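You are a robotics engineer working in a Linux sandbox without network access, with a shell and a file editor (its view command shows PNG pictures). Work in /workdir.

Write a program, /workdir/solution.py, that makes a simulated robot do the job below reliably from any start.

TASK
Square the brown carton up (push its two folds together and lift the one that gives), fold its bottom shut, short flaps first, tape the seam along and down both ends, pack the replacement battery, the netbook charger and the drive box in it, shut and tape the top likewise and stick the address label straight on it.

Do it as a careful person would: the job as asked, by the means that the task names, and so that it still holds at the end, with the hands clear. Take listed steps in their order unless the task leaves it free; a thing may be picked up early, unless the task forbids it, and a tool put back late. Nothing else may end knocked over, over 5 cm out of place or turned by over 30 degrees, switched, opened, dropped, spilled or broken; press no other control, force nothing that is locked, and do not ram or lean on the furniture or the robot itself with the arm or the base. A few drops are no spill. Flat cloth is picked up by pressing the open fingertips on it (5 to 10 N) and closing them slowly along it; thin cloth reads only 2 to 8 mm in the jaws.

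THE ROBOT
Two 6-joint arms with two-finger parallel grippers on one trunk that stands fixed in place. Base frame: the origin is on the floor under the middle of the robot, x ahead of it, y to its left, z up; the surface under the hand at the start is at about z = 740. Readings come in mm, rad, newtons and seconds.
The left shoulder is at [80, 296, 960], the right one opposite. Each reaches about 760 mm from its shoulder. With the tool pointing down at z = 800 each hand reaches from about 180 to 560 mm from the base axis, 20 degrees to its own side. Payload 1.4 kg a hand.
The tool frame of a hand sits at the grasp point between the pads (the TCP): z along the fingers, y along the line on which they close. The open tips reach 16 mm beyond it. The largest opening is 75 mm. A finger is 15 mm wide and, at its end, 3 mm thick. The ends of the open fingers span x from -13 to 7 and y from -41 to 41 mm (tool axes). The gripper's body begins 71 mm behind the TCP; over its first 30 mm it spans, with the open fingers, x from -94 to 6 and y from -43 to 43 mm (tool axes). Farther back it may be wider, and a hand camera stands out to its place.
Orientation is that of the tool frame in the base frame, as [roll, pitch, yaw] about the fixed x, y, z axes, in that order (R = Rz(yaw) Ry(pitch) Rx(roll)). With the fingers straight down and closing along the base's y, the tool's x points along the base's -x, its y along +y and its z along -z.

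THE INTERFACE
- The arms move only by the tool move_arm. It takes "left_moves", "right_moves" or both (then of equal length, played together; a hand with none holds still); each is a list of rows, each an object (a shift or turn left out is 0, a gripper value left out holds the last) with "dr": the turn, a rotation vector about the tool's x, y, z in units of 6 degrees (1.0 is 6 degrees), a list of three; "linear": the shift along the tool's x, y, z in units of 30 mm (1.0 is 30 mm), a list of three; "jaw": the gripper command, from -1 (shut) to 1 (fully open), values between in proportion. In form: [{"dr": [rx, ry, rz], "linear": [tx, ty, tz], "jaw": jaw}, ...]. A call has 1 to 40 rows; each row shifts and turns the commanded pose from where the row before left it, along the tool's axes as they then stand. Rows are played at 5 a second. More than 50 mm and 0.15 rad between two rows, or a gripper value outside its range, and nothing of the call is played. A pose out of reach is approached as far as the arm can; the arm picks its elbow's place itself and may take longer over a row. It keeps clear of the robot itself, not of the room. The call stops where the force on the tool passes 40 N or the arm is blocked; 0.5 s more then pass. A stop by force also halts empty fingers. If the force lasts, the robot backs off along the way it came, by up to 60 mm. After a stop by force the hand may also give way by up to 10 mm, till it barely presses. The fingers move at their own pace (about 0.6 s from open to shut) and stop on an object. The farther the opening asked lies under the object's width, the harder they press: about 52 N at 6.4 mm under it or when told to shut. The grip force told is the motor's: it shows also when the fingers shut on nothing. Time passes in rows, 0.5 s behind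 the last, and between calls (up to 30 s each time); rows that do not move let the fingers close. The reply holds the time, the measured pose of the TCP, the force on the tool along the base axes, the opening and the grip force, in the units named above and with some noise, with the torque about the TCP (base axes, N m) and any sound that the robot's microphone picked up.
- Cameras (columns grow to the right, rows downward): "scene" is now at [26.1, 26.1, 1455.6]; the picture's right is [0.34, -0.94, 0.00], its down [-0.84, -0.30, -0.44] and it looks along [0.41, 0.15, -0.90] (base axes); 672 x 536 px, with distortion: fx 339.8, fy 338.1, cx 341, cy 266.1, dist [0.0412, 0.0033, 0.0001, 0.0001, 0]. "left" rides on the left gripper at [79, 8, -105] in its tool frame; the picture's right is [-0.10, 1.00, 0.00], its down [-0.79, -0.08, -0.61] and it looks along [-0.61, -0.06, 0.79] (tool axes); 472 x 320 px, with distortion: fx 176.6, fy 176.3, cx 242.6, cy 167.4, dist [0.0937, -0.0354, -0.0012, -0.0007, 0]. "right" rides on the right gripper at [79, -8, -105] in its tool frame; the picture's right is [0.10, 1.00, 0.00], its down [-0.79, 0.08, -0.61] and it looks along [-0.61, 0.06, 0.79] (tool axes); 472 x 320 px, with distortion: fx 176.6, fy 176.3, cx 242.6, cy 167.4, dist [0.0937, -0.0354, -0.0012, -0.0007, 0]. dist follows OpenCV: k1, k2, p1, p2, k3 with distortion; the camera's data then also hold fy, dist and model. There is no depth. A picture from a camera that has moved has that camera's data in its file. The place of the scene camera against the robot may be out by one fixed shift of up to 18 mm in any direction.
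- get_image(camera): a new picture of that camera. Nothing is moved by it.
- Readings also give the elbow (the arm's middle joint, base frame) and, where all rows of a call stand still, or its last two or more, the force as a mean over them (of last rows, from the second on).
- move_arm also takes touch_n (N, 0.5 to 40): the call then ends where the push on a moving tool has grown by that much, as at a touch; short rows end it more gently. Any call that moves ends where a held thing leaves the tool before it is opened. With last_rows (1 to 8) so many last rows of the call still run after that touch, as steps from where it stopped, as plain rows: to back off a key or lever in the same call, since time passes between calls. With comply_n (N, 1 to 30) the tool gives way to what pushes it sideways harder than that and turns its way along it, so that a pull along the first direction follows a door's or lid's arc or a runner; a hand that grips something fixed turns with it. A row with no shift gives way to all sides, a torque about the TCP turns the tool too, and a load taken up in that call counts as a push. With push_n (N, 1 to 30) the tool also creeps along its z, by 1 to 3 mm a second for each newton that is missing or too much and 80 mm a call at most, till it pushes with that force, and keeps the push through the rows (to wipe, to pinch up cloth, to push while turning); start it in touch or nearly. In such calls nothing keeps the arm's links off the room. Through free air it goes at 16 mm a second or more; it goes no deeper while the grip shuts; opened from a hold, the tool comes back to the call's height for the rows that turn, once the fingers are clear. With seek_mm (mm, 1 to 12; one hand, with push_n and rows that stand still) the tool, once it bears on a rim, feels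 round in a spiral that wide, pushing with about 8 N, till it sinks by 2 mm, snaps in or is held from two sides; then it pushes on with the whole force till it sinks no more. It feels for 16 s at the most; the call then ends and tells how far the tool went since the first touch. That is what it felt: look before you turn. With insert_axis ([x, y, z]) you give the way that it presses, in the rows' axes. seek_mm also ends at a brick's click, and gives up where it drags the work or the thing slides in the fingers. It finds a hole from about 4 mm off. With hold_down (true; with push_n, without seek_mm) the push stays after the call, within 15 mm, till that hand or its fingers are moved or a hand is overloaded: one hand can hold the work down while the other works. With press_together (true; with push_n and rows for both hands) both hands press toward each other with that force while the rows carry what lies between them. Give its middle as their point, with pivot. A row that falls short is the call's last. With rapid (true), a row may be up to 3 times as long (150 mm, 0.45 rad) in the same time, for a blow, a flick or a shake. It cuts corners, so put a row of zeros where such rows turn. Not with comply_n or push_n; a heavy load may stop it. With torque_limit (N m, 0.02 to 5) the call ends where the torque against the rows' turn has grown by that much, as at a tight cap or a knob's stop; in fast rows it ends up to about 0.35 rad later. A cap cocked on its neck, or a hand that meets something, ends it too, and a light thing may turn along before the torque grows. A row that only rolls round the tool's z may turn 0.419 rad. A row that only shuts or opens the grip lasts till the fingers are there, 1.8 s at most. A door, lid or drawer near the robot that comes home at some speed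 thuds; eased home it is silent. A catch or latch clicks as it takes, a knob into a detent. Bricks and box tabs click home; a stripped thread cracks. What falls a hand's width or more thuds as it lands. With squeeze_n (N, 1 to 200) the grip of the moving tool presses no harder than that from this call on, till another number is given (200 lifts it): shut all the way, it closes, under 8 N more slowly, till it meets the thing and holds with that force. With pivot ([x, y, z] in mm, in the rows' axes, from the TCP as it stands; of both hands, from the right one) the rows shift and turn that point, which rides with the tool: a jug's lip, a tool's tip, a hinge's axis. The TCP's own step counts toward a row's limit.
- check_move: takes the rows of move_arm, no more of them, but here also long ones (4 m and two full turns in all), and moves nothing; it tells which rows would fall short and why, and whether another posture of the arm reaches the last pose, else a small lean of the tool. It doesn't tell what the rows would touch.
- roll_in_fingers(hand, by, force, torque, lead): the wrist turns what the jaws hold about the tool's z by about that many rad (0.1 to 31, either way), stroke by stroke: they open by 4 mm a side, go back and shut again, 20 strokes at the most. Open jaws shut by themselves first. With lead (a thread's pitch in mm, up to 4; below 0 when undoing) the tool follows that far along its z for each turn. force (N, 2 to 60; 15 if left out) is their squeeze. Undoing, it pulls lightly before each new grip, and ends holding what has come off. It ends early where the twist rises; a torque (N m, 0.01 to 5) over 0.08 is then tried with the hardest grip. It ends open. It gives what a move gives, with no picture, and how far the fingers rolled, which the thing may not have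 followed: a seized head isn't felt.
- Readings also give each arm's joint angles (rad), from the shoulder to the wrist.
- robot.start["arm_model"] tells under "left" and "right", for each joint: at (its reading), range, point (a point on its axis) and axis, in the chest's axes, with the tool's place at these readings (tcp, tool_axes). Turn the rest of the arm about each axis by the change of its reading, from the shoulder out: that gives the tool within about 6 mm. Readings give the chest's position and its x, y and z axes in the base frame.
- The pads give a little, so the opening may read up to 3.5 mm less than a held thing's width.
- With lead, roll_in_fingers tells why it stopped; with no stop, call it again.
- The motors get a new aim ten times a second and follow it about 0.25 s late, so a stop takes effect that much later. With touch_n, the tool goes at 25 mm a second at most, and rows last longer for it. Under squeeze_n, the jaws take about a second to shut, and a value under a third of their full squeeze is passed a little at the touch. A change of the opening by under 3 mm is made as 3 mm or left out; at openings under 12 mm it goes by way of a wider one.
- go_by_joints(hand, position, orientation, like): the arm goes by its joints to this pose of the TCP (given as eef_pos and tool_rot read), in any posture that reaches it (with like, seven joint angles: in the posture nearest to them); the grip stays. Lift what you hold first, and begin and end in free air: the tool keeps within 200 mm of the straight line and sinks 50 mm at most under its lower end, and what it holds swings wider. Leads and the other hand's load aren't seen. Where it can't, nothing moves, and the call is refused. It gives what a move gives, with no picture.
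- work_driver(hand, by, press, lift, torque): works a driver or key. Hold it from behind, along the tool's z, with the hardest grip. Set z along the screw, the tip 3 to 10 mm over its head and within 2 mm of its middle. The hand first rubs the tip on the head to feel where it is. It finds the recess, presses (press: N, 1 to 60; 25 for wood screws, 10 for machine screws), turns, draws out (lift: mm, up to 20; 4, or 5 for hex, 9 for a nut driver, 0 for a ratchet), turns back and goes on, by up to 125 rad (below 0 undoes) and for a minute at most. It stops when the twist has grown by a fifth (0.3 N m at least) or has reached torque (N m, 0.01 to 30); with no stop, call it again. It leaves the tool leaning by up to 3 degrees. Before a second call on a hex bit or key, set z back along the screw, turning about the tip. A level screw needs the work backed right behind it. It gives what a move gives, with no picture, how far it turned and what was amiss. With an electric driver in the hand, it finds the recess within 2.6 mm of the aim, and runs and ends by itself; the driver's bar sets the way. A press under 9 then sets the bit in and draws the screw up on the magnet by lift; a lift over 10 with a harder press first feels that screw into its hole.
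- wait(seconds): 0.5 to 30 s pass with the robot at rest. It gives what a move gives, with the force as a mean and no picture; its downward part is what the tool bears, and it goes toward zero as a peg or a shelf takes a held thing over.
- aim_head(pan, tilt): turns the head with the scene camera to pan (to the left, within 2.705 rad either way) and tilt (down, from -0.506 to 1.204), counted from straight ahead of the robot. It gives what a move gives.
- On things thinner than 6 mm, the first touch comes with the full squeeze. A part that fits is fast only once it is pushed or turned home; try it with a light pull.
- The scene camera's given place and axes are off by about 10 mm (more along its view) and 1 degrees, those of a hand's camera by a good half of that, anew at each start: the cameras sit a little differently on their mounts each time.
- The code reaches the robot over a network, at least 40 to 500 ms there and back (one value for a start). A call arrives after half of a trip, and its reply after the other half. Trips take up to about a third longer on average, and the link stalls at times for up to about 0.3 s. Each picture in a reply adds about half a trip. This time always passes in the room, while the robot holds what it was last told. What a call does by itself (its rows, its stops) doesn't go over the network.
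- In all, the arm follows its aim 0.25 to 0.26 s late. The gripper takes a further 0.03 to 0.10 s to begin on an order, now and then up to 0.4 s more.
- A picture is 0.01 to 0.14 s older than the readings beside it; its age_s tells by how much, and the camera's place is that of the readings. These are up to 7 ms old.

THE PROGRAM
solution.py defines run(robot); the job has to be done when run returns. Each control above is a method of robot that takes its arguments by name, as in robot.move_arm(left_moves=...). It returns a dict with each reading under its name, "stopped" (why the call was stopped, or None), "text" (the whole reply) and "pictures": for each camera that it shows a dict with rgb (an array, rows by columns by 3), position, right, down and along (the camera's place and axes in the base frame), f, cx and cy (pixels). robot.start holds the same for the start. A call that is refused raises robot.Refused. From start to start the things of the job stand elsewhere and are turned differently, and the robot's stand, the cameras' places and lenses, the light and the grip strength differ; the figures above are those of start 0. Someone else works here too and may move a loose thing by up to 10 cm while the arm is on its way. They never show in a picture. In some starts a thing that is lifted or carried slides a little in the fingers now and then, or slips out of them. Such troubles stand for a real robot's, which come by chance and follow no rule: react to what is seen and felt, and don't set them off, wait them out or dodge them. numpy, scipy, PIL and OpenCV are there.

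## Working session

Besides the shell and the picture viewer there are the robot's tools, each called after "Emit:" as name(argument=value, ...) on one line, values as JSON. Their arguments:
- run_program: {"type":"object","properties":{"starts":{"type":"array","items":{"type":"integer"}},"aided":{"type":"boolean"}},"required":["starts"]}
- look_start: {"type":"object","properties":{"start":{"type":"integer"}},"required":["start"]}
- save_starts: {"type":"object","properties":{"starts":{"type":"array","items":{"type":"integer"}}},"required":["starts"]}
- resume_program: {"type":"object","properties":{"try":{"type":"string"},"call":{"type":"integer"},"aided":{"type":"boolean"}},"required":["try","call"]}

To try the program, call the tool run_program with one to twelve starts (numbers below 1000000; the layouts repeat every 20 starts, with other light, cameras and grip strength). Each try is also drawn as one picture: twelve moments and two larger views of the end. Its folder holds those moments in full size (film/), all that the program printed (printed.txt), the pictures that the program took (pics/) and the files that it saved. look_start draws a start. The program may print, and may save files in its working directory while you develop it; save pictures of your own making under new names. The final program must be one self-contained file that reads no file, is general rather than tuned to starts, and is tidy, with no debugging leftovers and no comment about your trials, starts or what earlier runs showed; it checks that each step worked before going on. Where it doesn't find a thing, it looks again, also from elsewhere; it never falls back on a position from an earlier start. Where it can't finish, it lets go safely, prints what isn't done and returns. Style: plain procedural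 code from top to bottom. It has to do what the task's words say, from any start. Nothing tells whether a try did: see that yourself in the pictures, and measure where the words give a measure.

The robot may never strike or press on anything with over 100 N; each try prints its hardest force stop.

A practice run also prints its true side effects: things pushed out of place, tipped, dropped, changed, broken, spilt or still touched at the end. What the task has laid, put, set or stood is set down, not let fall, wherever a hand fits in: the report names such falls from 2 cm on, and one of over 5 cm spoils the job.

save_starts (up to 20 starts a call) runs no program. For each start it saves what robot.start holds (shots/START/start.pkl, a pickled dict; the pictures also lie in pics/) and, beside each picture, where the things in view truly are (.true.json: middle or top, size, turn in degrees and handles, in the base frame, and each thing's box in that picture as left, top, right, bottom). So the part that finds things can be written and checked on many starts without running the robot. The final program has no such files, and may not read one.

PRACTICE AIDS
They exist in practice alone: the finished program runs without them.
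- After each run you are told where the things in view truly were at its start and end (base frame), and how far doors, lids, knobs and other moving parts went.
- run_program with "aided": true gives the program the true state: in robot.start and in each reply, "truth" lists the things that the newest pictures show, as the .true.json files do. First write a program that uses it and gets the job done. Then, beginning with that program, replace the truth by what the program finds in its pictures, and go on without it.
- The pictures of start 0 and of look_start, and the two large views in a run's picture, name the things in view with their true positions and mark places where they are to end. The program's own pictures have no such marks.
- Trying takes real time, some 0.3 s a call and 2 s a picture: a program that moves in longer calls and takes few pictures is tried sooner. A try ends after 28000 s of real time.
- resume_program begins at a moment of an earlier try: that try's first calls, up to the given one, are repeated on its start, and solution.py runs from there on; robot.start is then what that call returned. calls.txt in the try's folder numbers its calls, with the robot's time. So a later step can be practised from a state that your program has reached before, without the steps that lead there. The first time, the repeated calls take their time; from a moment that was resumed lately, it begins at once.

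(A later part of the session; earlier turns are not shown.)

```bash
cd /workdir; cat src/things.py src/vision.py src/survey.py; ls runs/081_start21 | grep "scene.png" | head -3
```

```text
# ---------------------------------------------------------------- the things of the job
# A thing has a state (x, y, turn in degrees, then any angles of its own) and a model: a list of parts, or a
# function of those angles that gives one. A part is a box with rounded upright edges and a kind of look.

TABLE = 740.0
DARK, WHITE, CARD, RED, BLUE, PAPER, ROLL, UNSEEN = range(8)
HALF = vec(113, 73, 45.5)       # half the squared carton: along the seam, across it, along its walls
FLAP = 70.0
ITEMS = ("battery", "charger", "drive box")
things = {}


def part(middle, half, kind, bevel=0.5, axes=np.eye(3)):
    return np.array(middle, float), axes, np.array(half, float), kind, bevel


MODELS = {
    "battery": [part((0, 0, 9), (93.5, 22.6, 8.4), DARK, 2)],
    "charger": [part((0, 0, 14), (45.5, 19.5, 12.6), DARK, 4)],
    "drive box": [part((0, 0, 11), (50, 28, 11), BLUE)],
    "feeder": [part((0, 5, 36.2), (60, 56, 36.2), DARK, 3), part((0, -25.2, 75), (38.4, 57.5, 0.2), WHITE)],
    "gun": [part((35.4, 9, 29.4), (53.4, 53.4, 24.4), ROLL, 53.4), part((35.2, 9.1, 54.4), (37.3, 37.3, 0.5), RED, 37.3),
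            part((-89.2, -18, 29.9), (64.6, 10.1, 14.3), RED, 5), part((141, -50.3, 28), (11.7, 11.7, 27.5), DARK, 11.7),
            part((110, -33, 28), (28, 22, 27), UNSEEN, 15), part((-15, -5, 3), (30, 30, 3), UNSEEN, 10)],
    "leaflet": [part((0, -28, 133), (210, 149, 1), PAPER, 0.5, turn(X, 63))],
    "carton": [part((140.8, 0, 6.3), (109.8, 116.2, 5.8), CARD), part((-39.6, 0, 3.7), (70.7, 114.6, 3.5), CARD),
               part((30, 79.5, 12), (2.9, 33, 0.1), DARK), part((30, -80, 12), (2.9, 33, 0.1), DARK)],
}


def flap_axes(inward, angle):
    """The way a flap points when it is folded in by an angle, and the way it moves on."""
    c, s = np.cos(np.radians(angle)), np.sin(np.radians(angle))
    return Z * c + inward * s, inward * c - Z * s


DIM = vec(4, 111.5, 71.5, 67, 108, 72, 71, 70, 113)


def hinges(rim):
    """Middle and inward direction of the hinges of the two short and the two long upper flaps."""
    return [(Z * (rim - DIM[0]) - way * DIM[1], way, 0) for way in (X, -X)] + [(Z * rim - way * DIM[2], way, 0) for way in (Y, -Y)]


def standing(state):
    """The opened carton on end: state is the height of its rim, the angles of its upper flaps and its skew."""
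    rim, skew, parts = state[0], turn(Z, -state[5]), []
    for k, (hinge, inward, _) in enumerate(hinges(rim)):
        hinge, inward = (hinge, skew @ inward) if k < 2 else (skew @ hinge, inward)
        wall = 2 * (hinge[2] - rim + HALF[2])
        panels = [(hinge, *flap_axes(inward, state[1 + k]), DIM[5 + k // 2], DIM[3 + k // 2]), (hinge, -Z, inward, wall, DIM[7 + k // 2]),
                  (hinge - Z * wall, -Z, inward, DIM[5 + k // 2], DIM[3 + k // 2])]
        parts += [part(start + along * length / 2, (length / 2, half, 1.5), CARD, axes=axes_of(along, np.cross(face, along), face))
                  for start, along, face, length, half in panels[:2 + int(rim > 120)]]
    return parts


def lying(state):
    """The same carton on its side, with the flaps of its state toward -y and the middle of its lowest wall as its place."""
    shift, over = turn(Z, -state[5]) @ Y * 71.5 + Y * 1.5 - Z * (state[0] - HALF[2]), turn(X, 90)
    return [(over @ (middle + shift), over @ axes, *rest) for middle, axes, *rest in standing(state)]


def taped(rim):
    return standing([rim, 90, 90, 90, 90, 0])


def new_thing(name, *state, model=None):
    things[name] = SimpleNamespace(name=name, state=vec(*state), model=model or MODELS[name])
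    return things[name]


def frame_of(state):
    """The place on the table and the axes that a state stands for."""
    return state[..., :3] * vec(1, 1, 0) + Z * TABLE, about(2, np.radians(state[..., 2]))


def placed(state, pose):
    """A pose that is given in the frame of a state, in the base frame."""
    origin, axes = frame_of(state)
    return origin + apply(axes, pose[0]), axes @ pose[1]


def placed_balls(state, balls):
    origin, axes = frame_of(state)
    return with_radii(origin[..., None, :] + balls[:, :3] @ back(axes), balls[:, 3])


def with_radii(middles, radii):
    return np.concatenate([middles, np.broadcast_to(np.asarray(radii)[:, None], middles.shape[:-1] + (1,))], -1)


def parts_of(thing, state=None):
    state = thing.state if state is None else state
    origin, axes = frame_of(state)
    model = thing.model(state[3:]) if callable(thing.model) else thing.model
    return [(origin + axes @ middle, axes @ own, *rest) for middle, own, *rest in model]


def balls_of(parts, spacing=28):
    """Points all over the surface of some parts, as balls without a radius."""
    balls = []
    for middle, axes, half, _, bevel in parts:
        grid = np.stack(np.meshgrid(*[np.linspace(-1, 1, int(2 * h / spacing) + 2) for h in half]), -1).reshape(-1, 3)
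        grid = grid[np.abs(grid).max(1) == 1] * half
        core = np.clip(grid[:, :2], bevel - half[:2], half[:2] - bevel)
        grid[:, :2] = core + (grid[:, :2] - core) * (bevel / np.maximum(size(grid[:, :2] - core), bevel))[:, None]
        balls.append(np.c_[middle + grid @ axes.T, np.zeros(len(grid))])
    return np.vstack(balls)

# ---------------------------------------------------------------- seeing

# How brightness, green / blue and red / green change from a part of each kind to what lies round it.
CONTRAST = np.array([(1.2, 0.6, 0.6), (-1.3, 0, 0), (0.8, 11, -18), (0.2, 0.6, -2), (0, 1.8, -0.5), (-2.5, 1.5, 0), (0, -1, -4.5)])


def view_from(reply, camera):
    picture = reply["pictures"][camera]
    rgb = cv2.GaussianBlur(picture["rgb"].astype(np.float32), (0, 0), 0.7) + 8
    view = SimpleNamespace(
        camera=camera, f=vec(picture["f"], picture.get("fy", picture["f"])), c=vec(picture["cx"], picture["cy"]),
        dist=np.array(picture.get("dist", [0.0] * 5)), position=np.array(picture["position"], float),
        axes=Rot.from_matrix(axes_of(picture["right"], picture["down"], picture["along"])).as_matrix(),
        colours=np.dstack([rgb.mean(2), np.log(rgb[..., 1] / rgb[..., 2]), np.log(rgb[..., 0] / rgb[..., 1])]),
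        arms={side: (arm.q + flex(arm, arm.q), arm.width) for side, arm in bot.arms.items()}, nudge=np.zeros(6))
    if camera in SIDES:
        p, R = forward(camera, bot.arms[camera].q)[:2]
        view.position, view.axes = (view.position - p) @ R, R.T @ view.axes
    return view


def look(camera):
    call("wait", seconds=0.5)
    return view_from(call("get_image", camera=camera), camera)


def shifted(pose, by):
    return pose[0] + by[:3], Rot.from_rotvec(by[3:]).as_matrix() @ pose[1]


def camera_pose(view):
    if view.camera == "scene":
        return shifted((view.position, view.axes), bot.scene_cal + view.nudge)
    cal = bot.arms[view.camera].cal
    p, R = true_pose(view.camera, view.arms[view.camera][0], cal)
    position, axes = shifted((view.position, view.axes), cal[9:])
    return shifted((p + R @ position, R @ axes), view.nudge)


def project(view, pose, points):
    d = (points - pose[0]) @ pose[1]
    x, y = np.moveaxis(d[..., :2] / np.maximum(d[..., 2:], 1e-3), -1, 0)
    k1, k2, p1, p2, k3 = view.dist
    r2 = np.minimum(x * x + y * y, 3.0)
    g = 1 + r2 * (k1 + r2 * (k2 + r2 * k3))
    bent = np.stack([x * g + 2 * p1 * x * y + p2 * (r2 + 2 * x * x), y * g + p1 * (r2 + 2 * y * y) + 2 * p2 * x * y], -1)
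    return np.where(x[..., None] ** 2 + y[..., None] ** 2 < 4, view.c + view.f * bent, -99)


def sample(image, pixels, blank=0):
    at = pixels.reshape(-1, 2).astype(np.float32)
    padded = np.resize(at, (len(at) // 1000 + 1, 1000, 2))
    values = cv2.remap(image, padded, None, cv2.INTER_LINEAR, borderValue=blank)
    return values.reshape((-1,) + image.shape[2:])[:len(at)].reshape(pixels.shape[:-1] + image.shape[2:])


def hit_distance(eye, rays, box):
    """How far along unit rays a box is met (infinite where it is not)."""
    start, way = (eye - box[0]) @ box[1], rays @ box[1] + 1e-9
    a, b = (-box[2] - start) / way, (box[2] - start) / way
    enter, leave = np.minimum(a, b).max(-1), np.maximum(a, b).min(-1)
    return np.where((enter < leave) & (leave > 0), enter, np.inf)


def open_pixels(view):
    """1 where the robot itself is not in the picture, else 0."""
    rows, columns = view.colours.shape[:2]
    grid = np.dstack(np.meshgrid(np.arange(1.5, columns, 4), np.arange(1.5, rows, 4)))
    flat = cv2.undistortPoints(((grid - view.c) / view.f).reshape(-1, 1, 2), np.eye(3), view.dist)[:, 0]
    eye, axes = camera_pose(view)
    rays = unit(np.c_[flat, np.ones(len(flat))]) @ axes.T
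    balls = np.vstack([body(bot.arms[side], q, width, holds=()) for side, (q, width) in view.arms.items()])
    to = balls[:, :3] - eye
    balls, to = balls[size(to) > balls[:, 3] + 25], to[size(to) > balls[:, 3] + 25]
    clear = (rays @ to.T < np.sqrt(size(to) ** 2 - (balls[:, 3] + 2) ** 2)).all(1) & np.isinf(hit_distance(eye, rays, CHEST))
    mask = cv2.resize(clear.reshape(grid.shape[:2]).astype(np.float32), (columns, rows))
    return cv2.erode(mask, np.ones((7, 7)), borderValue=0)


def silhouette(piece, eye, spacing):
    """Points round a part as it is seen from the eye, with the outward direction at each."""
    middle, axes, half, _, bevel = piece
    a = np.radians(np.arange(5.625, 360, 11.25))
    ring = np.c_[np.cos(a), np.sin(a)] * bevel + np.sign(np.c_[np.cos(a), np.sin(a)]) * (half[:2] - bevel)
    corners = middle + np.vstack([np.c_[ring, np.full(len(a), z)] for z in (-half[2], half[2])]) @ axes.T
    d = (corners - eye) @ tool_axes(middle - eye, vec(0.6, 0.7, 0.3))
    hull = cv2.convexHull((1000 * d[:, :2] / np.maximum(d[:, 2:], 1)).astype(np.float32), returnPoints=False)[:, 0]
    start, edge = corners[hull], corners[np.roll(hull, -1)] - corners[hull]
    ends = np.cumsum(size(edge))
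    at = np.arange(spacing / 2, ends[-1], spacing)
    i = np.searchsorted(ends, at)
    points = start[i] + edge[i] * (1 - (ends[i] - at) / size(edge[i]))[:, None]
    outward = unit(np.cross(edge[i], points - eye))
    return points, outward * np.sign(((points - middle) * outward).sum(1))[:, None]


def outline(parts, eye, spacing, others=(), inner=False):
    """Visible edge points of a thing's parts: the points, their outward directions and the number of their part.

    Edges of card that are seen against other card count only if inner is set; then it is also told which these are."""
    points, outward = zip(*[silhouette(piece, eye, spacing) for piece in parts])
    number = np.repeat(np.arange(len(parts)), [len(p) for p in points])
    points, outward = np.vstack(points), np.vstack(outward)
    kinds, faces = (np.array([piece[i] for piece in parts])[number] for i in (3, 1))
    rays, far = unit(points + 4 * outward - eye), size(points - eye)
    keep, within = kinds != UNSEEN, np.zeros(len(points), bool)
    for k, piece in enumerate(list(parts) + list(others)):
        met = hit_distance(eye, rays, (piece[0], piece[1], piece[2] - piece[4] * vec(0.12, 0.12, 0)))
        met[number == k] = np.inf
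        flush = (np.abs(faces[:, :, 2] @ piece[1][:, 2]) > 0.95) & (met < far + 25)
        alike = (kinds == piece[3]) & np.isfinite(met)
        keep &= np.where(alike, inner & (kinds == CARD) & ~flush & (met > far - 5), met > far - 1)
        within |= alike
    return (points[keep], outward[keep], number[keep], within[keep])[:3 + inner]


def contrast(view, pose, parts, points, outward, number, mask, wood=None):
    """How much the picture looks like an edge at each point, from -1 to 1, and how far the point is in view."""
    narrow = np.array([piece[2][:2].min() for piece in parts])[number, None]
    depth = np.minimum(narrow, 5 + narrow / 14)
    inside, outside = project(view, pose, points - outward * depth), project(view, pose, points + outward * np.maximum(depth, 6))
    inner, outer = sample(view.colours, inside, 1), sample(view.colours, outside, 1)
    weights, seen = CONTRAST[[parts[k][3] for k in number]], sample(mask, inside)
    fits = [np.clip((differ(inner, around) * weights).sum(-1), -1, 1) for around in (outer, outer if wood is None else wood)]
    return (fits[0] + fits[1]) / 2 * seen, seen


def differ(inner, outer):
    change = outer - inner
    change[..., 0] = np.log(np.maximum(outer[..., 0], 1) / np.maximum(inner[..., 0], 1))
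    return change


def wood_colour(view, pose, mask):
    pixels = project(view, pose, np.dstack(np.meshgrid(np.arange(250, 620, 10.0), np.arange(-500, 280, 10.0), TABLE)).reshape(-1, 3))
    pixels = pixels[sample(mask, pixels) > 0.99]
    return np.median(sample(view.colours, pixels), axis=0) if len(pixels) > 600 else None


def other_parts(thing):
    return [piece for t in things.values() if t is not thing for piece in parts_of(t)]


def search(view, thing, xs, ys, yaws):
    """Put the thing at that place within the ranges where the picture fits it best, and tell how well."""
    pose, mask, best = camera_pose(view), open_pixels(view), (-1.0, thing.state)
    for piece in other_parts(thing):
        cv2.fillConvexPoly(mask, project(view, pose, silhouette(piece, pose[0], 5)[0]).round().astype(np.int32), 0)
    wood = wood_colour(view, pose, mask)
    tiles = [np.array_split(np.arange(*span, 5.0), np.ceil((span[1] - span[0]) / 170)) for span in (xs, ys)]
    for tile in [np.dstack(np.meshgrid(x, y, 0.0)).reshape(-1, 3) for x in tiles[0] for y in tiles[1]]:
        middle = tile.mean(0)
        for yaw in yaws:
            parts = parts_of(thing, np.r_[middle[:2], yaw, thing.state[3:]])
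            points, outward, number = outline(parts, pose[0], max(p[2].max() for p in parts) / 5)
            fit, seen = contrast(view, pose, parts, points + (tile - middle)[:, None], outward, number, mask, wood)
            score = fit.sum(1) / np.maximum(seen.sum(1), 0.7 * len(points))
            if score.max() > best[0]:
                best = score.max(), np.r_[tile[score.argmax(), :2], yaw, thing.state[3:]]
    thing.state = best[1]
    return best[0]


def edge_marks(view, thing, mask, reach):
    """Where the picture shows the thing's edges, looking up to reach pixels from where they should be."""
    pose, parts = camera_pose(view), parts_of(thing)
    spacing = 4.5 * size(parts[0][0] - pose[0]) / view.f[0]
    edges = outline(parts, pose[0], spacing, other_parts(thing), True)
    points, outward, number, within = (one[sample(mask, project(view, pose, edges[0])) > 0.99] for one in edges)
    pixels = project(view, pose, points)
    along = unit(project(view, pose, points + unit(np.cross(outward, points - pose[0]))) - pixels)
    normal = along[:, ::-1] * vec(1, -1)
    normal *= np.sign(((project(view, pose, points + outward) - pixels) * normal).sum(1))[:, None]
    offsets = np.arange(-reach - 1, reach + 2)
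    profile = sum(sample(view.colours, (pixels + k * along)[:, None] + offsets[:, None] * normal[:, None], 1) for k in (-1.5, 0, 1.5)) / 3
    change = profile[:, 2:] - profile[:, :-2]
    change[..., 0] /= maximum_filter1d(profile[..., 0], 9, axis=1)[:, 1:-1] + 1
    strength = (change * CONTRAST[[parts[k][3] for k in number], None].reshape(-1, 1, 3)).sum(-1)
    card = np.array([parts[k][3] == CARD for k in number], bool)
    strength[card] = np.maximum(strength[card] * ~within[card, None], 1.3 * np.abs(change[card, :, 0]))
    peak = np.pad((strength[:, 1:-1] >= strength[:, :-2]) & (strength[:, 1:-1] >= strength[:, 2:]), ((0, 0), (1, 1)))
    k = np.clip((peak * strength * np.exp(-(offsets[1:-1] / reach) ** 2)).argmax(1), 1, 2 * reach - 1)
    before, top, after = (strength[np.arange(len(k)), k + i] for i in (-1, 0, 1))
    shift = k - reach + np.clip((before - after) / np.minimum(2 * (before - 2 * top + after), -1e-6), -1, 1)
    weight = np.clip((top - 0.08) / 0.25, 0, 1) * peak[np.arange(len(k)), k]
    own = np.array([(point - parts[k][0]) @ parts[k][1] for point, k in zip(points, number)]).reshape(-1, 3)
    return SimpleNamespace(own=own, number=number, pixels=pixels + shift[:, None] * normal, normal=normal, weight=weight)


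def edge_errors(view, pose, parts, marks):
    middles, axes = (np.array([p[i] for p in parts])[marks.number] for i in (0, 1))
    return ((project(view, pose, middles + apply(axes, marks.own)) - marks.pixels) * marks.normal).sum(1)


def adjust(views, shown, free, reaches=(6, 4, 3), more=list):
    """Change the free arrays till the edges of the shown things lie where the views have them.

    Each entry of free is (array, expected values, their spread); more gives further errors to make small.
    Tells the share of edges that fit in each view."""
    expected, spread = (np.concatenate([np.broadcast_to(f[i], f[0].shape) for f in free]) for i in (1, 2))

    def errors(x):
        for (array, _, _), values in zip(free, np.split(expected + x * spread, np.cumsum([len(f[0]) for f in free]))):
            array[:] = values
        parts = [parts_of(thing) for thing in shown]
        return [np.concatenate([edge_errors(view, pose, p, m) for p, m in zip(parts, row)])
                for view, pose, row in zip(views, map(camera_pose, views), marks)] + [np.ravel(more())]

    x = (np.concatenate([f[0] for f in free]) - expected) / spread
    for reach in reaches:
        marks = [[edge_marks(view, thing, mask, reach) for thing in shown] for view, mask in zip(views, map(open_pixels, views))]
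        weights = [np.concatenate([m.weight for m in row]) for row in marks] + [np.full(np.size(more()), 30.0)]
        e = np.concatenate(errors(x))
        slope = np.column_stack([(np.concatenate(errors(x + 1e-3 * step)) - e) / 1e-3 for step in np.eye(len(x))])
        change = np.zeros(len(x))
        for scale in np.geomspace(reach, max(0.5, reach / 6), 8):
            w = np.concatenate(weights) / (1 + ((e + slope @ change) / scale) ** 2)
            change = -np.linalg.solve(slope.T @ (slope * w[:, None]) + np.eye(len(x)), slope.T @ (e * w) + x)
        x = x + change
        left = errors(x)
    return [((np.abs(e) < 1) & (w > 0.2)).sum() / max(len(e), 20) for e, w in zip(left[:-1], weights)]

# ---------------------------------------------------------------- getting to know the table and the arms

# Where each thing may lie at the start: the ranges of x and y, and the turns to try.
PLACES = {"leaflet": ((640, 950), (-80, 380), range(-102, -77, 3)),
          "feeder": ((450, 830), (-420, 120), range(-132, -47, 7)),
          "gun": ((280, 660), (-640, -160), range(-35, 46, 5)),
          "carton": ((180, 580), (-240, 200), range(-126, -53, 3)),
          "drive box": ((170, 730), (-300, 520), range(0, 180, 12)),
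          "battery": ((170, 730), (-300, 520), range(0, 180, 6)),
          "charger": ((170, 730), (-300, 520), range(0, 180, 12))}
MOUNT = {side: (vec(79, 8 * s, -105), axes_of(vec(-0.10 * s, 1, 0), vec(-0.79, -0.08 * s, -0.61), vec(-0.61, -0.06 * s, 0.79)))
         for side, s in zip(SIDES, (1, -1))}
APEXES = np.array([(5.5, 39.5, 16), (5.5, -39.5, 16)])       # the open fingertips as a hand's camera sees them
ARM_SPREAD = np.r_[np.radians([1, 1, 1.2, 3, 1.5, 1.5]), 8, 8, 6, 6, 6, 6, np.radians([0.7, 0.7, 0.7])]
SCENE_SPREAD = np.r_[13, 13, 13, np.radians([1, 1, 1])]
NUDGE_SPREAD = np.r_[0.7, 0.7, 0.7, np.radians([0.12, 0.12, 0.12])]


def find_all():
    """Find every thing in the scene picture, turning the head for those that don't show."""
    found = []
    for pan, tilt in ((0, 1.0), (0.35, 0.9), (-0.35, 0.9), (0, 0.75)):
        call("aim_head", pan=pan, tilt=tilt)
        view = look("scene")
        for name in [name for name in PLACES if name not in found]:
            thing = new_thing(name, 0, 0, 0)
            if search(view, thing, *PLACES[name]) > 0.42:
                adjust([view], [thing], [(thing.state, thing.state.copy(), 15.0)])
                found.append(name)
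            else:
                del things[name]
        if len(found) == len(PLACES):
            if pan or tilt != 1.0:
                call("aim_head", pan=0, tilt=1.0)
                view = look("scene")
            return view
    raise Trouble("not found: " + ", ".join(name for name in PLACES if name not in found))


def in_sight(arm, pose, targets):
    """Which targets the hand's camera sees from each pose, past the fingers, and how far away they are."""
    (p, R), (position, axes) = pose, MOUNT[arm.side]
    d = (targets - (p + R @ position)[..., None, :]) @ (R @ axes)
    u, v = np.abs(d[..., 0]) / np.maximum(d[..., 2], 1), d[..., 1] / np.maximum(d[..., 2], 1)
    return (u < 1.05) & (v > -0.75) & ((v < -0.05) | ((u > 0.35 + v * 1.1) & (v < 0.6))), size(d)


def survey_poses(arm, targets, count):
    """Poses that differ much in their joint angles and that all show many of the targets."""
    q = np.random.default_rng(1).uniform([-0.3, -0.1, 0.6, -0.3, 0.6, -1.8], [1.3, 1.1, 2.1, 1.4, 2.55, 1.8], (12000, 6))
    p, R = true_pose(arm.side, q, arm.cal)
    seen, far = in_sight(arm, (p, R), targets)
    worth = (seen * np.minimum(1, 330 / far)).sum(1) * (ease_of(arm, (p, R)) > 40) * (p[:, 2] > 850)
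    best = np.argsort(-worth)[:250]
    chosen = [best[0]]
    while len(chosen) < count:
        apart = size((q[best, None] - q[chosen]) * vec(2, 2, 2, 1.5, 1.5, 0.7)).min(1)
        chosen.append(best[np.argmax(apart * worth[best])])
    order = [chosen.pop(0)]
    while chosen:
        order.append(chosen.pop(int(np.argmin(size(q[chosen] - q[order[-1]])))))
    return list(zip(p[order], R[order]))


def align(view):
    """Nudge a hand's view so that the things lie where its picture has them."""
    (eye, axes), mask = camera_pose(view), open_pixels(view)
    sweep = np.radians(np.arange(-8, 8.1, 1.0))
    turns = np.stack(np.meshgrid(sweep, sweep, sweep[2::3]), -1).reshape(-1, 3) @ axes.T
    score = 0
    for thing in things.values():
        parts = parts_of(thing)
        points, outward, number = outline(parts, eye, max(p[2].max() for p in parts) / 5, other_parts(thing))
        points = eye + (points - eye) @ Rot.from_rotvec(turns).as_matrix()
        score = score + (contrast(view, (eye, axes), parts, points, outward, number, mask)[0]).sum(1)
    view.nudge[3:] = turns[np.argmax(score)]
    adjust([view], list(things.values()), [(view.nudge, view.nudge.copy(), vec(12, 12, 12, 0.04, 0.04, 0.04))], (8, 6, 4, 3))


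def apex_pixels(view):
    return project(view, shifted((view.position, view.axes), bot.arms[view.camera].cal[9:]), APEXES)


def seen_apexes(views):
    """Where several pictures of one hand's camera show its open fingertips."""
    bright = np.percentile([view.colours[..., 0] for view in views], 85, axis=0).astype(np.float32)
    found = []
    for at in apex_pixels(views[0]):
        grid = at + np.dstack(np.meshgrid(*[np.arange(-10, 10.1, 0.25)] * 2))
        patch = sample(bright, grid)
        labels = cv2.connectedComponents((patch < (patch.min() + np.median(patch[:40])) / 2).astype(np.uint8))[1]
        finger = grid[labels == labels[-1, patch[-1].argmin()]]
        found.append(finger[finger[:, 1] < finger[:, 1].min() + 3].mean(0))
    return np.array(found)


def calibrate(scene, series):
    """Work out the true places of the cameras, the hands and the things together, from a series of views by each hand."""
    views, shown = [scene] + sum(series, []), list(things.values())
    for view in views[1:]:
        align(view)
    free = [(bot.scene_cal, 0, SCENE_SPREAD)] + [(arm.cal, 0, ARM_SPREAD) for arm in bot.arms.values()]
    free += [(thing.state, thing.state.copy(), 30.0) for thing in shown] + [(view.nudge, 0, NUDGE_SPREAD) for view in views[1:]]
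    adjust(views, shown, free, (4, 5, 4))
    apexes = np.array([seen_apexes(one) for one in series])
    return adjust(views, shown, free, (4, 3), lambda: apexes - [apex_pixels(one[0]) for one in series])


def table_edges(view):
    """The x of the table's near edge and the y of its left edge, as far as the picture shows its wood."""
    pose, mask = camera_pose(view), open_pixels(view)
    xs, ys = np.arange(150, 620, 5.0), np.arange(600, -500, -5.0)
    pixels = project(view, pose, np.dstack(np.meshgrid(xs, ys, TABLE)))
    change = differ(sample(view.colours, pixels, 1), wood_colour(view, pose, mask))
    wood = (np.abs(change) < vec(0.6, 0.25, 0.12)).all(-1) & (sample(mask, pixels) > 0.99)
    wood = cv2.morphologyEx(wood.astype(np.uint8), cv2.MORPH_OPEN, np.ones((5, 5)))
    return np.percentile(xs[wood.argmax(1)[wood.any(1)]], 35), np.percentile(ys[wood.argmax(0)[wood.any(0)]], 65)


def on_table(points):
    """How far from the table's edges points lie."""
    return np.minimum(points[..., 0] - bot.table[0], bot.table[1] - points[..., 1])


def survey():
    new_thing("all", 0, 0, 0, model=[part((450, 0, 0), (400, 700, 85), UNSEEN), part((800, 150, 133), (190, 300, 133), UNSEEN)])
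    park(*bot.arms.values())
    del things["all"]
    scene, series = find_all(), []
    targets = [parts_of(things[name])[0][0] for name in ITEMS + ("feeder", "gun")] * 2
    origin, axes = frame_of(things["carton"].state)
    targets += [origin + axes @ vec(x, y, 5) for x in (-110, 250) for y in (-110, 110)]
    for arm in bot.arms.values():
        series.append([])
        for pose in survey_poses(arm, np.array(targets), 9):
            travel(arm, pose)
            series[-1].append(look(arm.side))
        park(arm)
    if np.median(calibrate(scene, series)) < 0.4:
        raise Trouble("the cameras' pictures don't agree")
    for arm in bot.arms.values():
        arm.goal, arm.bias = pose_of(arm), np.zeros(6)
    bot.table = table_edges(scene)
v005_scene.png
v065_scene.png
v068_scene.png
```

View /workdir/runs/081_start21/v005_scene.png

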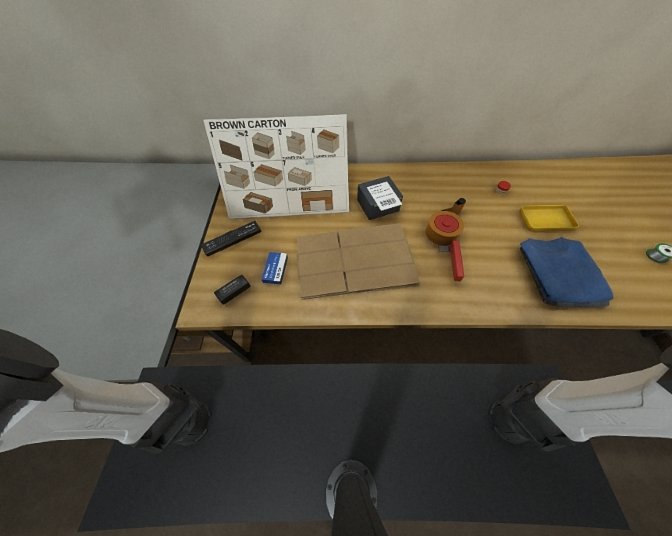

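```bash
cd /workdir; cat src/tape.py; awk '/===== 6/,0' runs/081_start29/log.txt | cut -c1-200 | head -70; cat runs/081_start29/leads.txt | tail -12
```

```text
# ---------------------------------------------------------------- taping
# The tape is laid along +x of the standing carton's frame: up the first end wall, over the top and down the last.

ROLLER = vec(141, -50.3, 29)        # its middle, in the gun's frame
UP_THE_FIRST_END = [(-140, -36, 78, 0, 0), (-134, -36, 78, 0, 0), (-126, -36, 78, 1, 0), (-125, -36, 78, 6, 0), (-125, -26, 76, 6, 1),
                    (-125, -13, 74, 5, 1), (-126, -11, 73, 0, 1), (-126, 18, 72, 0, 0), (-102, 19, 70, 0, 0), (-97, 13, 70, 0, -1),
                    (-95, 12, 69, 1, -6), (-85, 12, 68, 1, -11)]
ALONG_THE_TOP = [(-55, 12, 65, 1, -11), (-20, 12, 60, 1, -11), (20, 12, 54, 1, -11)]
DOWN_THE_LAST_END = [(60, 12, 49, 1, -11), (85, 12, 45, 1, -10), (98, 12, 44, 1, -6),
                     (100, 13, 43, 0, -1), (112, 17, 42, 0, 0), (130, 12, 42, 0, 0), (129, -14, 42, 0, 0), (125, -17, 42, -1, 0),
                     (125, -19, 42, -5, 0), (125, -32, 43, -5, -1), (125, -44, 44, -5, -1), (126, -42, 46, -1, 0), (127, -40, 58, -1, 0),
                     (135, -40, 72, 0, 0), (160, -35, 72, 0, 0)]


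def gun_grip(lean, camera_side, x):
    """A hand's pose on the gun's handle, in the gun's frame."""
    return vec(x, -18, 29), tool_axes(turn(-Y, lean) @ -Z, X * camera_side)


TURNING_GRIP = gun_grip(0, -1, -52)


def rolling(grip, roller, elevation):
    """The hand that holds the gun with its roller at a place and its handle raised by an angle."""
    axes = turn(-Y, elevation) @ axes_of(-X, Z, Y)
    return roller + axes @ (grip[0] - ROLLER), axes @ grip[1]


def tape_poses(grip, top):
    """The hand at the turning points of a run of tape."""
    return [rolling(grip, vec(x, 0, top + z), elevation) for x, z, elevation in (
        (-138, -40, 78), (-125, -40, 78), (-125, 12, 72), (-85, 12, 68), (-30, 12, 61), (20, 12, 54), (100, 12, 44), (125, 12, 43), (125, -48, 44), (135, -48, 72))]


def with_gun(grip):
    return imagined(bot.arms["right"], holds=held_balls(MODELS["gun"], grip, 40), jaw=22)


def holding_push(top, first):
    """At first the flaps too have to be held down. The empty carton needs more than the packed one."""
    return -Z * (9 + 4 * first + 3 * (top > 120))


def holder(state, top, grip, first):
    """The ease and the pose of the left hand that holds the carton down for the first or the second half of the run."""
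    if first:
        tilt, camera_side, along = grid_of(range(15, 61, 5), (1, -1), range(0, 81, 10)).T
        poses = tip_pose(np.c_[along, 0 * along, top + 0 * along], turn(Y, tilt) @ tool_axes(-Z, X * camera_side[:, None]))
    else:
        R = tools((20, 35, 50, 62), 30, 45)
        poses = tip_pose(np.repeat([vec(x, -54, top) for x in (-85, -60, -30, 0)], len(R), 0), np.tile(R, (4, 1, 1)))
    arm, stages = with_gun(grip), tape_poses(grip, top)
    partner = body(arm, joints_for(arm, *placed(state, stacked(stages[:4] if first else stages[5:])))[0]).reshape(-1, 4)
    ease = np.minimum(*[ease_of(bot.arms["left"], placed(state, raised(poses, z)), (), partner, 40 * first, ITEMS + ("carton", "gun")) for z in (0, 50)])
    ease = np.min([ease, box_gap(balls_at(poses, HAND), part(Z * top / 2, (113, 73, top / 2), CARD)).min(1) + 5,
                   pressing_ease(bot.arms["left"], placed(state, poses), holding_push(top, first))], axis=0)
    k = np.argmax(np.minimum(ease, 15) - tilt_of(poses[1]) / 10)
    return ease[k], (poses[0][k], poses[1][k])


def work_place():
    """Where the long flaps are best folded and taped, and the grip on the gun for it."""
    states = grid_of(range(380, 501, 15), range(-200, 141, 20), range(140, 181, 5))
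    clear, in_way = room_for(states, balls_of([part(Z * 40, (113, 73, 40), CARD)]))
    grips = [gun_grip(lean, 1, -38) for lean in (0, 10, 20)]
    ease = np.array([least_ease(with_gun(grip), states, tape_poses(grip, 164) + tape_poses(grip, 97), 22, (), ("gun",)) for grip in grips])
    score = np.minimum(np.minimum(ease.max(0), clear - 5), 20) - in_way / 2 - np.abs(states[:, 2] - 150 - states[:, 1].clip(0) / 6) / 12
    score -= (states[:, 1] + 350 - bot.table[1]).clip(0) / 30
    options, flat = [], things["carton"]
    for _ in range(40):
        k = score.argmax()
        grip = grips[ease[:, k].argmax()]
        new_thing("carton", *states[k], model=taped(94))
        rest = min([label_plan()[0] + 5] + [holder(states[k], top, grip, first)[0] for first in (True, False) for top in (164, 97)])
        options.append((min(ease[:, k].max(), clear[k], rest, 14) - len(options) / 20, states[k], grip,ease[:,k],clear[k],rest))
        score = score - (14 - min(rest, 14)) * np.exp(-apart(states, states[k]) / 25) / 2 - 99 * (apart(states, states[k]) == 0)
        if options[-1][0] > 12:
            break
    things["carton"] = flat
    print('work',len(options),*[max(options, key=lambda option: option[0])[i] for i in (1,3,4,5)])
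    return max(options, key=lambda option: option[0])[1:3]


def lifting_ease(states, grip):
    poses = placed(states, grip)
    return np.minimum(*[ease_of(bot.arms["right"], pose, ("table",), NOBODY, 50, ITEMS + ("gun", "carton")) for pose in (poses, backed(poses, 55))])


def ready_place():
    """Where the gun is laid, turned to the left, so that the hand can take it the way it needs for taping."""
    home = things["gun"].state
    states = home + grid_of(range(-120, 61, 15), range(-60, 61, 15), range(20, 111, 10))
    balls = placed_balls(states, balls_of(MODELS["gun"], 40))
    work = part(vec(*bot.work[:2], TABLE), (150, 120, 99), CARD, 1, turn(Z, bot.work[2]))
    ease = np.min([lifting_ease(states, bot.grip), lifting_ease(states, TURNING_GRIP), box_gap(balls, work).min(1),
                   gaps(balls, skip=ITEMS + ("gun", "carton", "table")).min(1), on_table(balls).min(1) + 40,
                   balls[..., 1].min(1) - home[1] + 230], axis=0)
    k=np.argmax(np.minimum(ease, 20) - apart(states, home) / 30); print('ready',home,states[k],ease[k],lifting_ease(home[None],TURNING_GRIP))
    return states[np.argmax(np.minimum(ease, 20) - apart(states, home) / 30)]


def take_gun(grip):
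    left, right = bot.arms.values()
    park(left)
    if not any(take(right, "gun", grip, 50, 21.5, 200, (4.5, vec(20, 0, 29))) for _ in range(4)):
        raise Trouble("the tape gun could not be gripped")
    go(right, *raised(right.goal, 40), step=8)


def turn_gun(goal):
    """Lay the gun down in another state. Tells the one that it was in."""
    right = bot.arms["right"]
    clear(placed_balls(goal, balls_of(MODELS["gun"])))
    take_gun(TURNING_GRIP)
    state = right.held.state
    put_down(right, goal)
    return state


def roll(state, top, grip, stops, off):
    """Take the roller through stops: its place along the seam and over the top, the handle's rise, and its push along and up.

    off is by how much the roller has been found to run beside its command; it is kept up to date, and so is the carton's place."""
    right = bot.arms["right"]
    for last, stop in zip(stops, stops[1:]):
        (origin, axes), push = frame_of(state), vec(stop[3], 0, stop[4])
        steps = np.linspace(last[:3], stop[:3], int(size((vec(*stop) - last)[:3] * vec(1, 1, 2)) / 5) + 3)[1:]
        path = [placed(state, rolling(grip, vec(x, 0, top + z) - off, elevation)) for x, z, elevation in steps]
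        stopped = follow((right, path, axes @ push), learn=False, rest=2)
        p, R = pose_of(right)
        error = (p + R @ right.point - origin) @ axes - vec(stop[0], 0, top + stop[1])
        print('  ',stop[:2],error.round(),(felt(right)@axes).round())
        if stopped or size(error) > 22:
            raise Trouble("the tape gun ran off its way")
        off += 0.5 * error * (np.abs(push) < 3)
        state[:2] += axes[:2, 0] * error[0] * 0.5 * (abs(push[0]) >= 3)


def tape():
    """Hold the long flaps shut and run a strip of tape along their seam and down both ends."""
    left, right = bot.arms.values()
    carton = things["carton"]
    carton.state[2] = facing(bot.work, carton.state)[2]
    state, top, grip = carton.state[:3].copy(), carton.state[3] + 3, bot.grip
    first, second = (placed(state, holder(state, top, grip, first)[1]) for first in (True, False))
    take_gun(grip)
    travel(right, placed(state, rolling(grip, vec(-150, 0, top + 25), 75)))
    left.jaw = 50
    reach(left, raised(first, 58))
    still_there("carton")
    go(left, *raised(first, 36), step=8)
    left.jaw = 30
    stopped = follow((left, line(left.goal, first, 5), -Z * 7), ramp=50, learn=False) or press(left, [first] * 5, holding_push(top, True), slack=True); brief(left); print(tilt_of(first[1]),(first[0]-frame_of(state)[0])@frame_of(state)[1]); cshow('held',DBG.aid)
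    if stopped or lag(left) > 14:
        raise Trouble("the long flaps could not be held shut")
    carton.state[6:8] = 90
    settle(right)
    grip = grip_seen(right, "gun", grip, ("right", "left", "scene")); heldshow()
    right.point = (ROLLER - grip[0]) @ grip[1]
    for x, z in ((-150, -56), (-140, -36)):
        go(right, *placed(state, rolling(grip, vec(x, 0, top + z), 78)), step=7)
    brief(right); settle(right, within=3); brief(right)
    off = np.zeros(3)
    roll(state, top, grip, UP_THE_FIRST_END, off)
    snap('left','t1')
    let_off(left, Z * 45)
    left.jaw = 0
    park(left)
    roll(state, top, grip, UP_THE_FIRST_END[-1:] + ALONG_THE_TOP, off)
    reach(left, raised(second, 30))
    go(left, *second, step=6, learn=False)
    press(left, [second] * 5, holding_push(top, False), slack=True); brief(left)
    roll(state, top, grip, ALONG_THE_TOP[-1:] + DOWN_THE_LAST_END, off)
    right.point = TIP
    let_off(left, Z * 50)
    park(left)
    new_thing("carton", *state, model=taped(top - 3))
    right.held.grip = grip
    put_down(right, right.held.state)
    locate("carton")
===== 6 lay the tape gun ready t 1153.3
   fit carton scene 0.61 0.60 0.60 [420.8  79.  -17.  161.   91.7  82.   50.8  48.6   2.6]
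ready [ 501.9 -466.3    4. ] [ 501.9 -466.3   44. ] 21.03736536838295 [44.4]
take gun right 21.7
   in hand gun ('right',) [1.] [ 3.9  0.1 -1.5  0.1 -0.1 -0.3]
#591  gun true [499.0, -457.0, 769.0] 43.0 0 mine [ 505.3 -463.8   43.4]
#592 done c [413.  80. 856.] -17.0 n [   0    0 -100] bbf:51 fbf:52 lw:89 rbf:87
== checkpoint 7 call 592
===== 7 tape the bottom t 1217.0
   fit carton scene 0.59 0.59 0.60 [420.9  79.4 -17.2 161.   92.1  81.6  50.   49.    1.8]
take gun right 22.0
   fit carton scene 0.24 0.53 0.53 [399.2  57.9 175.3 161.   91.6  81.7  42.   55.    0.6]
   fit carton scene 0.58 0.58 0.58 0.58 [400.3  59.6 174.6 161.   86.9  81.4  47.7  52.7   2.2]
    l p [329.5 103.2 922.4] err [-7.4 -2.3  4.5] [-0.7  0.8 -1.2] felt [  2.4  -0.5 -20.5] F [-2. -1. 21.] w 29.6
29.999999999999993 [ 88.    0.  177.9]
#622 held c [407.  26. 856.] 1.0 n [   0    0 -100] bbf:86 fbf:52 lw:88
   in hand gun ('right', 'left', 'scene') [0.8 0.1 0.7] [-0.3  0.   1.3 -0.1 -0.7  0.4]
      centre [ 574.5   32.6 1079.4] true [567.0, 37.0, 1082.0] z [-29.1 -95.7   0.9] roller [564.2  34.4 930. ] {'yaw': -14.0, 'tilt': 91, 'foot_top_z': [917.0, 1248.0], 'handles': [[525.0, 48.0, 1167
    r p [ 552.5   38.2 1045.3] err [ 2.8 -2.7 -4.6] [-0.2  0.5 -0.5] felt [ 0. -0. -0.] F [ 2.  1. -5.] w 21.7
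    r p [ 549.8   40.6 1049.6] err [ 0.2 -0.3 -0.2] [-0.   0.1  0.1] felt [ 0.   0.1 -0.1] F [ 0. -1. -5.] w 21.7
   (-134, -36) [-0. -1.  1.] [0. 0. 0.]
   (-126, -36) [-1. -2.  3.] [ 1.  0. -0.]
   (-125, -36) [-3. -3.  5.] [ 6.  1. -0.]
   (-125, -26) [ 2. -5.  7.] [6. 1. 0.]
   (-125, -13) [ 2. -1.  2.] [5. 1. 0.]
   (-126, -11) [-6.  2.  4.] [ 0. -0. -0.]
   (-126, 18) [  4.   7. -11.] [ 0. -0. -0.]
   (-102, 19) [ 1.  1. -5.] [0. 0. 0.]
   (-97, 13) [ 1.  2. -2.] [-0. -0. -1.]
   (-95, 12) [ 2. -1.  1.] [ 1. -0. -6.]
   (-85, 12) [-3. -0.  3.] [  1.  -1. -12.]
   (-55, 12) [-4. -0.  4.] [  1.  -1. -12.]
   (-20, 12) [-3.  1.  4.] [  1.  -1. -12.]
   (20, 12) [-1. -0.  5.] [  1.  -1. -12.]
    l p [502.3 140.2 866.9] err [-13.1  22.4 -47.4] [9.  4.3 1.9] felt [-0.8 -1.2 -2.2] F [3. 0. 2.] w 0.0
   (60, 12) [ 43.  78. -98.] [-1. -2. -5.]
Trouble: the tape gun ran off its way
   in hand gun ('right',) [0.7] [ 0.1 -0.2  7.5 -0.3  3.7 -0.3]
   fit gun right 0.58 0.57 0.57 [ 512.8 -463.4   43.1]
#676  gun true [506.0, -457.0, 769.0] 43.0 0 mine [ 512.8 -463.4   43.1]
   fit leaflet scene 0.68 [773.1  65.1 -88.4]
   fit carton scene 0.26 0.31 0.49 [413.5 -58.1 191.2 161.   87.5  80.5  95.3  86.7   4.1]
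   fit drive box scene 0.15 [ 575.3 -112.2   56.1]
   fit drive box scene 0.15 0.15 0.02 [ 575.3 -112.2   56.1]
take gun right 21.7
Trouble: the right arm finds no free way
   in hand gun ('right',) [0.7] [-1.1 -0.2  7.8 -0.2  4.  -0.3]
   fit gun right 0.64 0.64 0.64 [ 517.1 -462.2   40.9]
#701  gun true [510.0, -455.0, 769.0] 41.0 0 mine [ 517.1 -462.2   40.9]
   fit leaflet scene 0.68 [773.2  65.1 -88.3]
   fit carton scene 0.55 0.55 0.55 [414.  -57.5 190.5 161.   86.4  79.8 100.8  76.    4. ]
   fit drive box scene 0.15 [ 574.2 -112.2   55.7]
   fit drive box scene 0.15 0.15 0.07 [ 574.2 -112.2   55.7]
take gun right 21.7
Trouble: the right arm finds no free way
   in hand gun ('right',) [0.8] [-0.  -0.2  4.9 -0.2  4.  -0.3]
#726  gun true [511.0, -455.0, 769.0] 41.0 0 mine [ 516.8 -461.1   41.4]
Not done 7 tape the bottom
330 r dr 31.4 dp 127 [-51. 103.  53.] [  6.4   0.2   1.    6.4 -29.8   7.5] F [ 0. -2.  0.] STOP
332 l dr 18.3 dp 78 [ 40. -49.  46.] [  1.6  -1.3  -2.5 -12.9 -10.2   3.9] F [-2. 14.  0.] 
332 r dr 17.5 dp 73 [-28.  62.  27.] [  3.5  -0.1  -0.2   4.4 -16.6   4.3] F [  3. -17.  -1.] 
413 l dr 4.9 dp 15 [-12.  -8.   3.] [ 0.5 -1.3 -1.3  1.  -4.3  1.3] F [ 0.  0. -1.] STOP
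552 r dr 10.8 dp 64 [-25. -20. -55.] [0.7 3.8 2.2 4.1 1.3 1.8] F [-2. -5. 10.] 
553 r dr 13.6 dp 79 [-32. -26. -67.] [0.5 4.6 2.5 5.8 0.4 1.8] F [-2. -2. 14.] 
554 r dr 15.4 dp 88 [-31. -36. -74.] [0.3 5.1 2.7 6.6 2.6 1.8] F [-2. -4. 15.] 
621 l dr 11.3 dp 72 [-38.  32. -52.] [0.4 3.5 7.4 0.4 1.9 0.2] F [-2. -1. 21.] 
646 r dr 16.8 dp 78 [-22.  -8. -74.] [ 0.2  2.4  2.1 10.1 -0.9  3.4] F [3. 1. 7.] 
651 r dr 17.4 dp 81 [-25. -10. -77.] [ 0.3  2.1  2.6 10.2 -1.2  4.2] F [4. 0. 8.] 
652 r dr 18.0 dp 83 [-24. -11. -79.] [ 0.3  2.3  2.  11.2 -1.9  5.3] F [1. 0. 6.] 
653 r dr 17.3 dp 83 [-22. -13. -79.] [ 0.2  2.1  2.2 10.8 -2.2  6.4] F [2. 1. 7.] 
```

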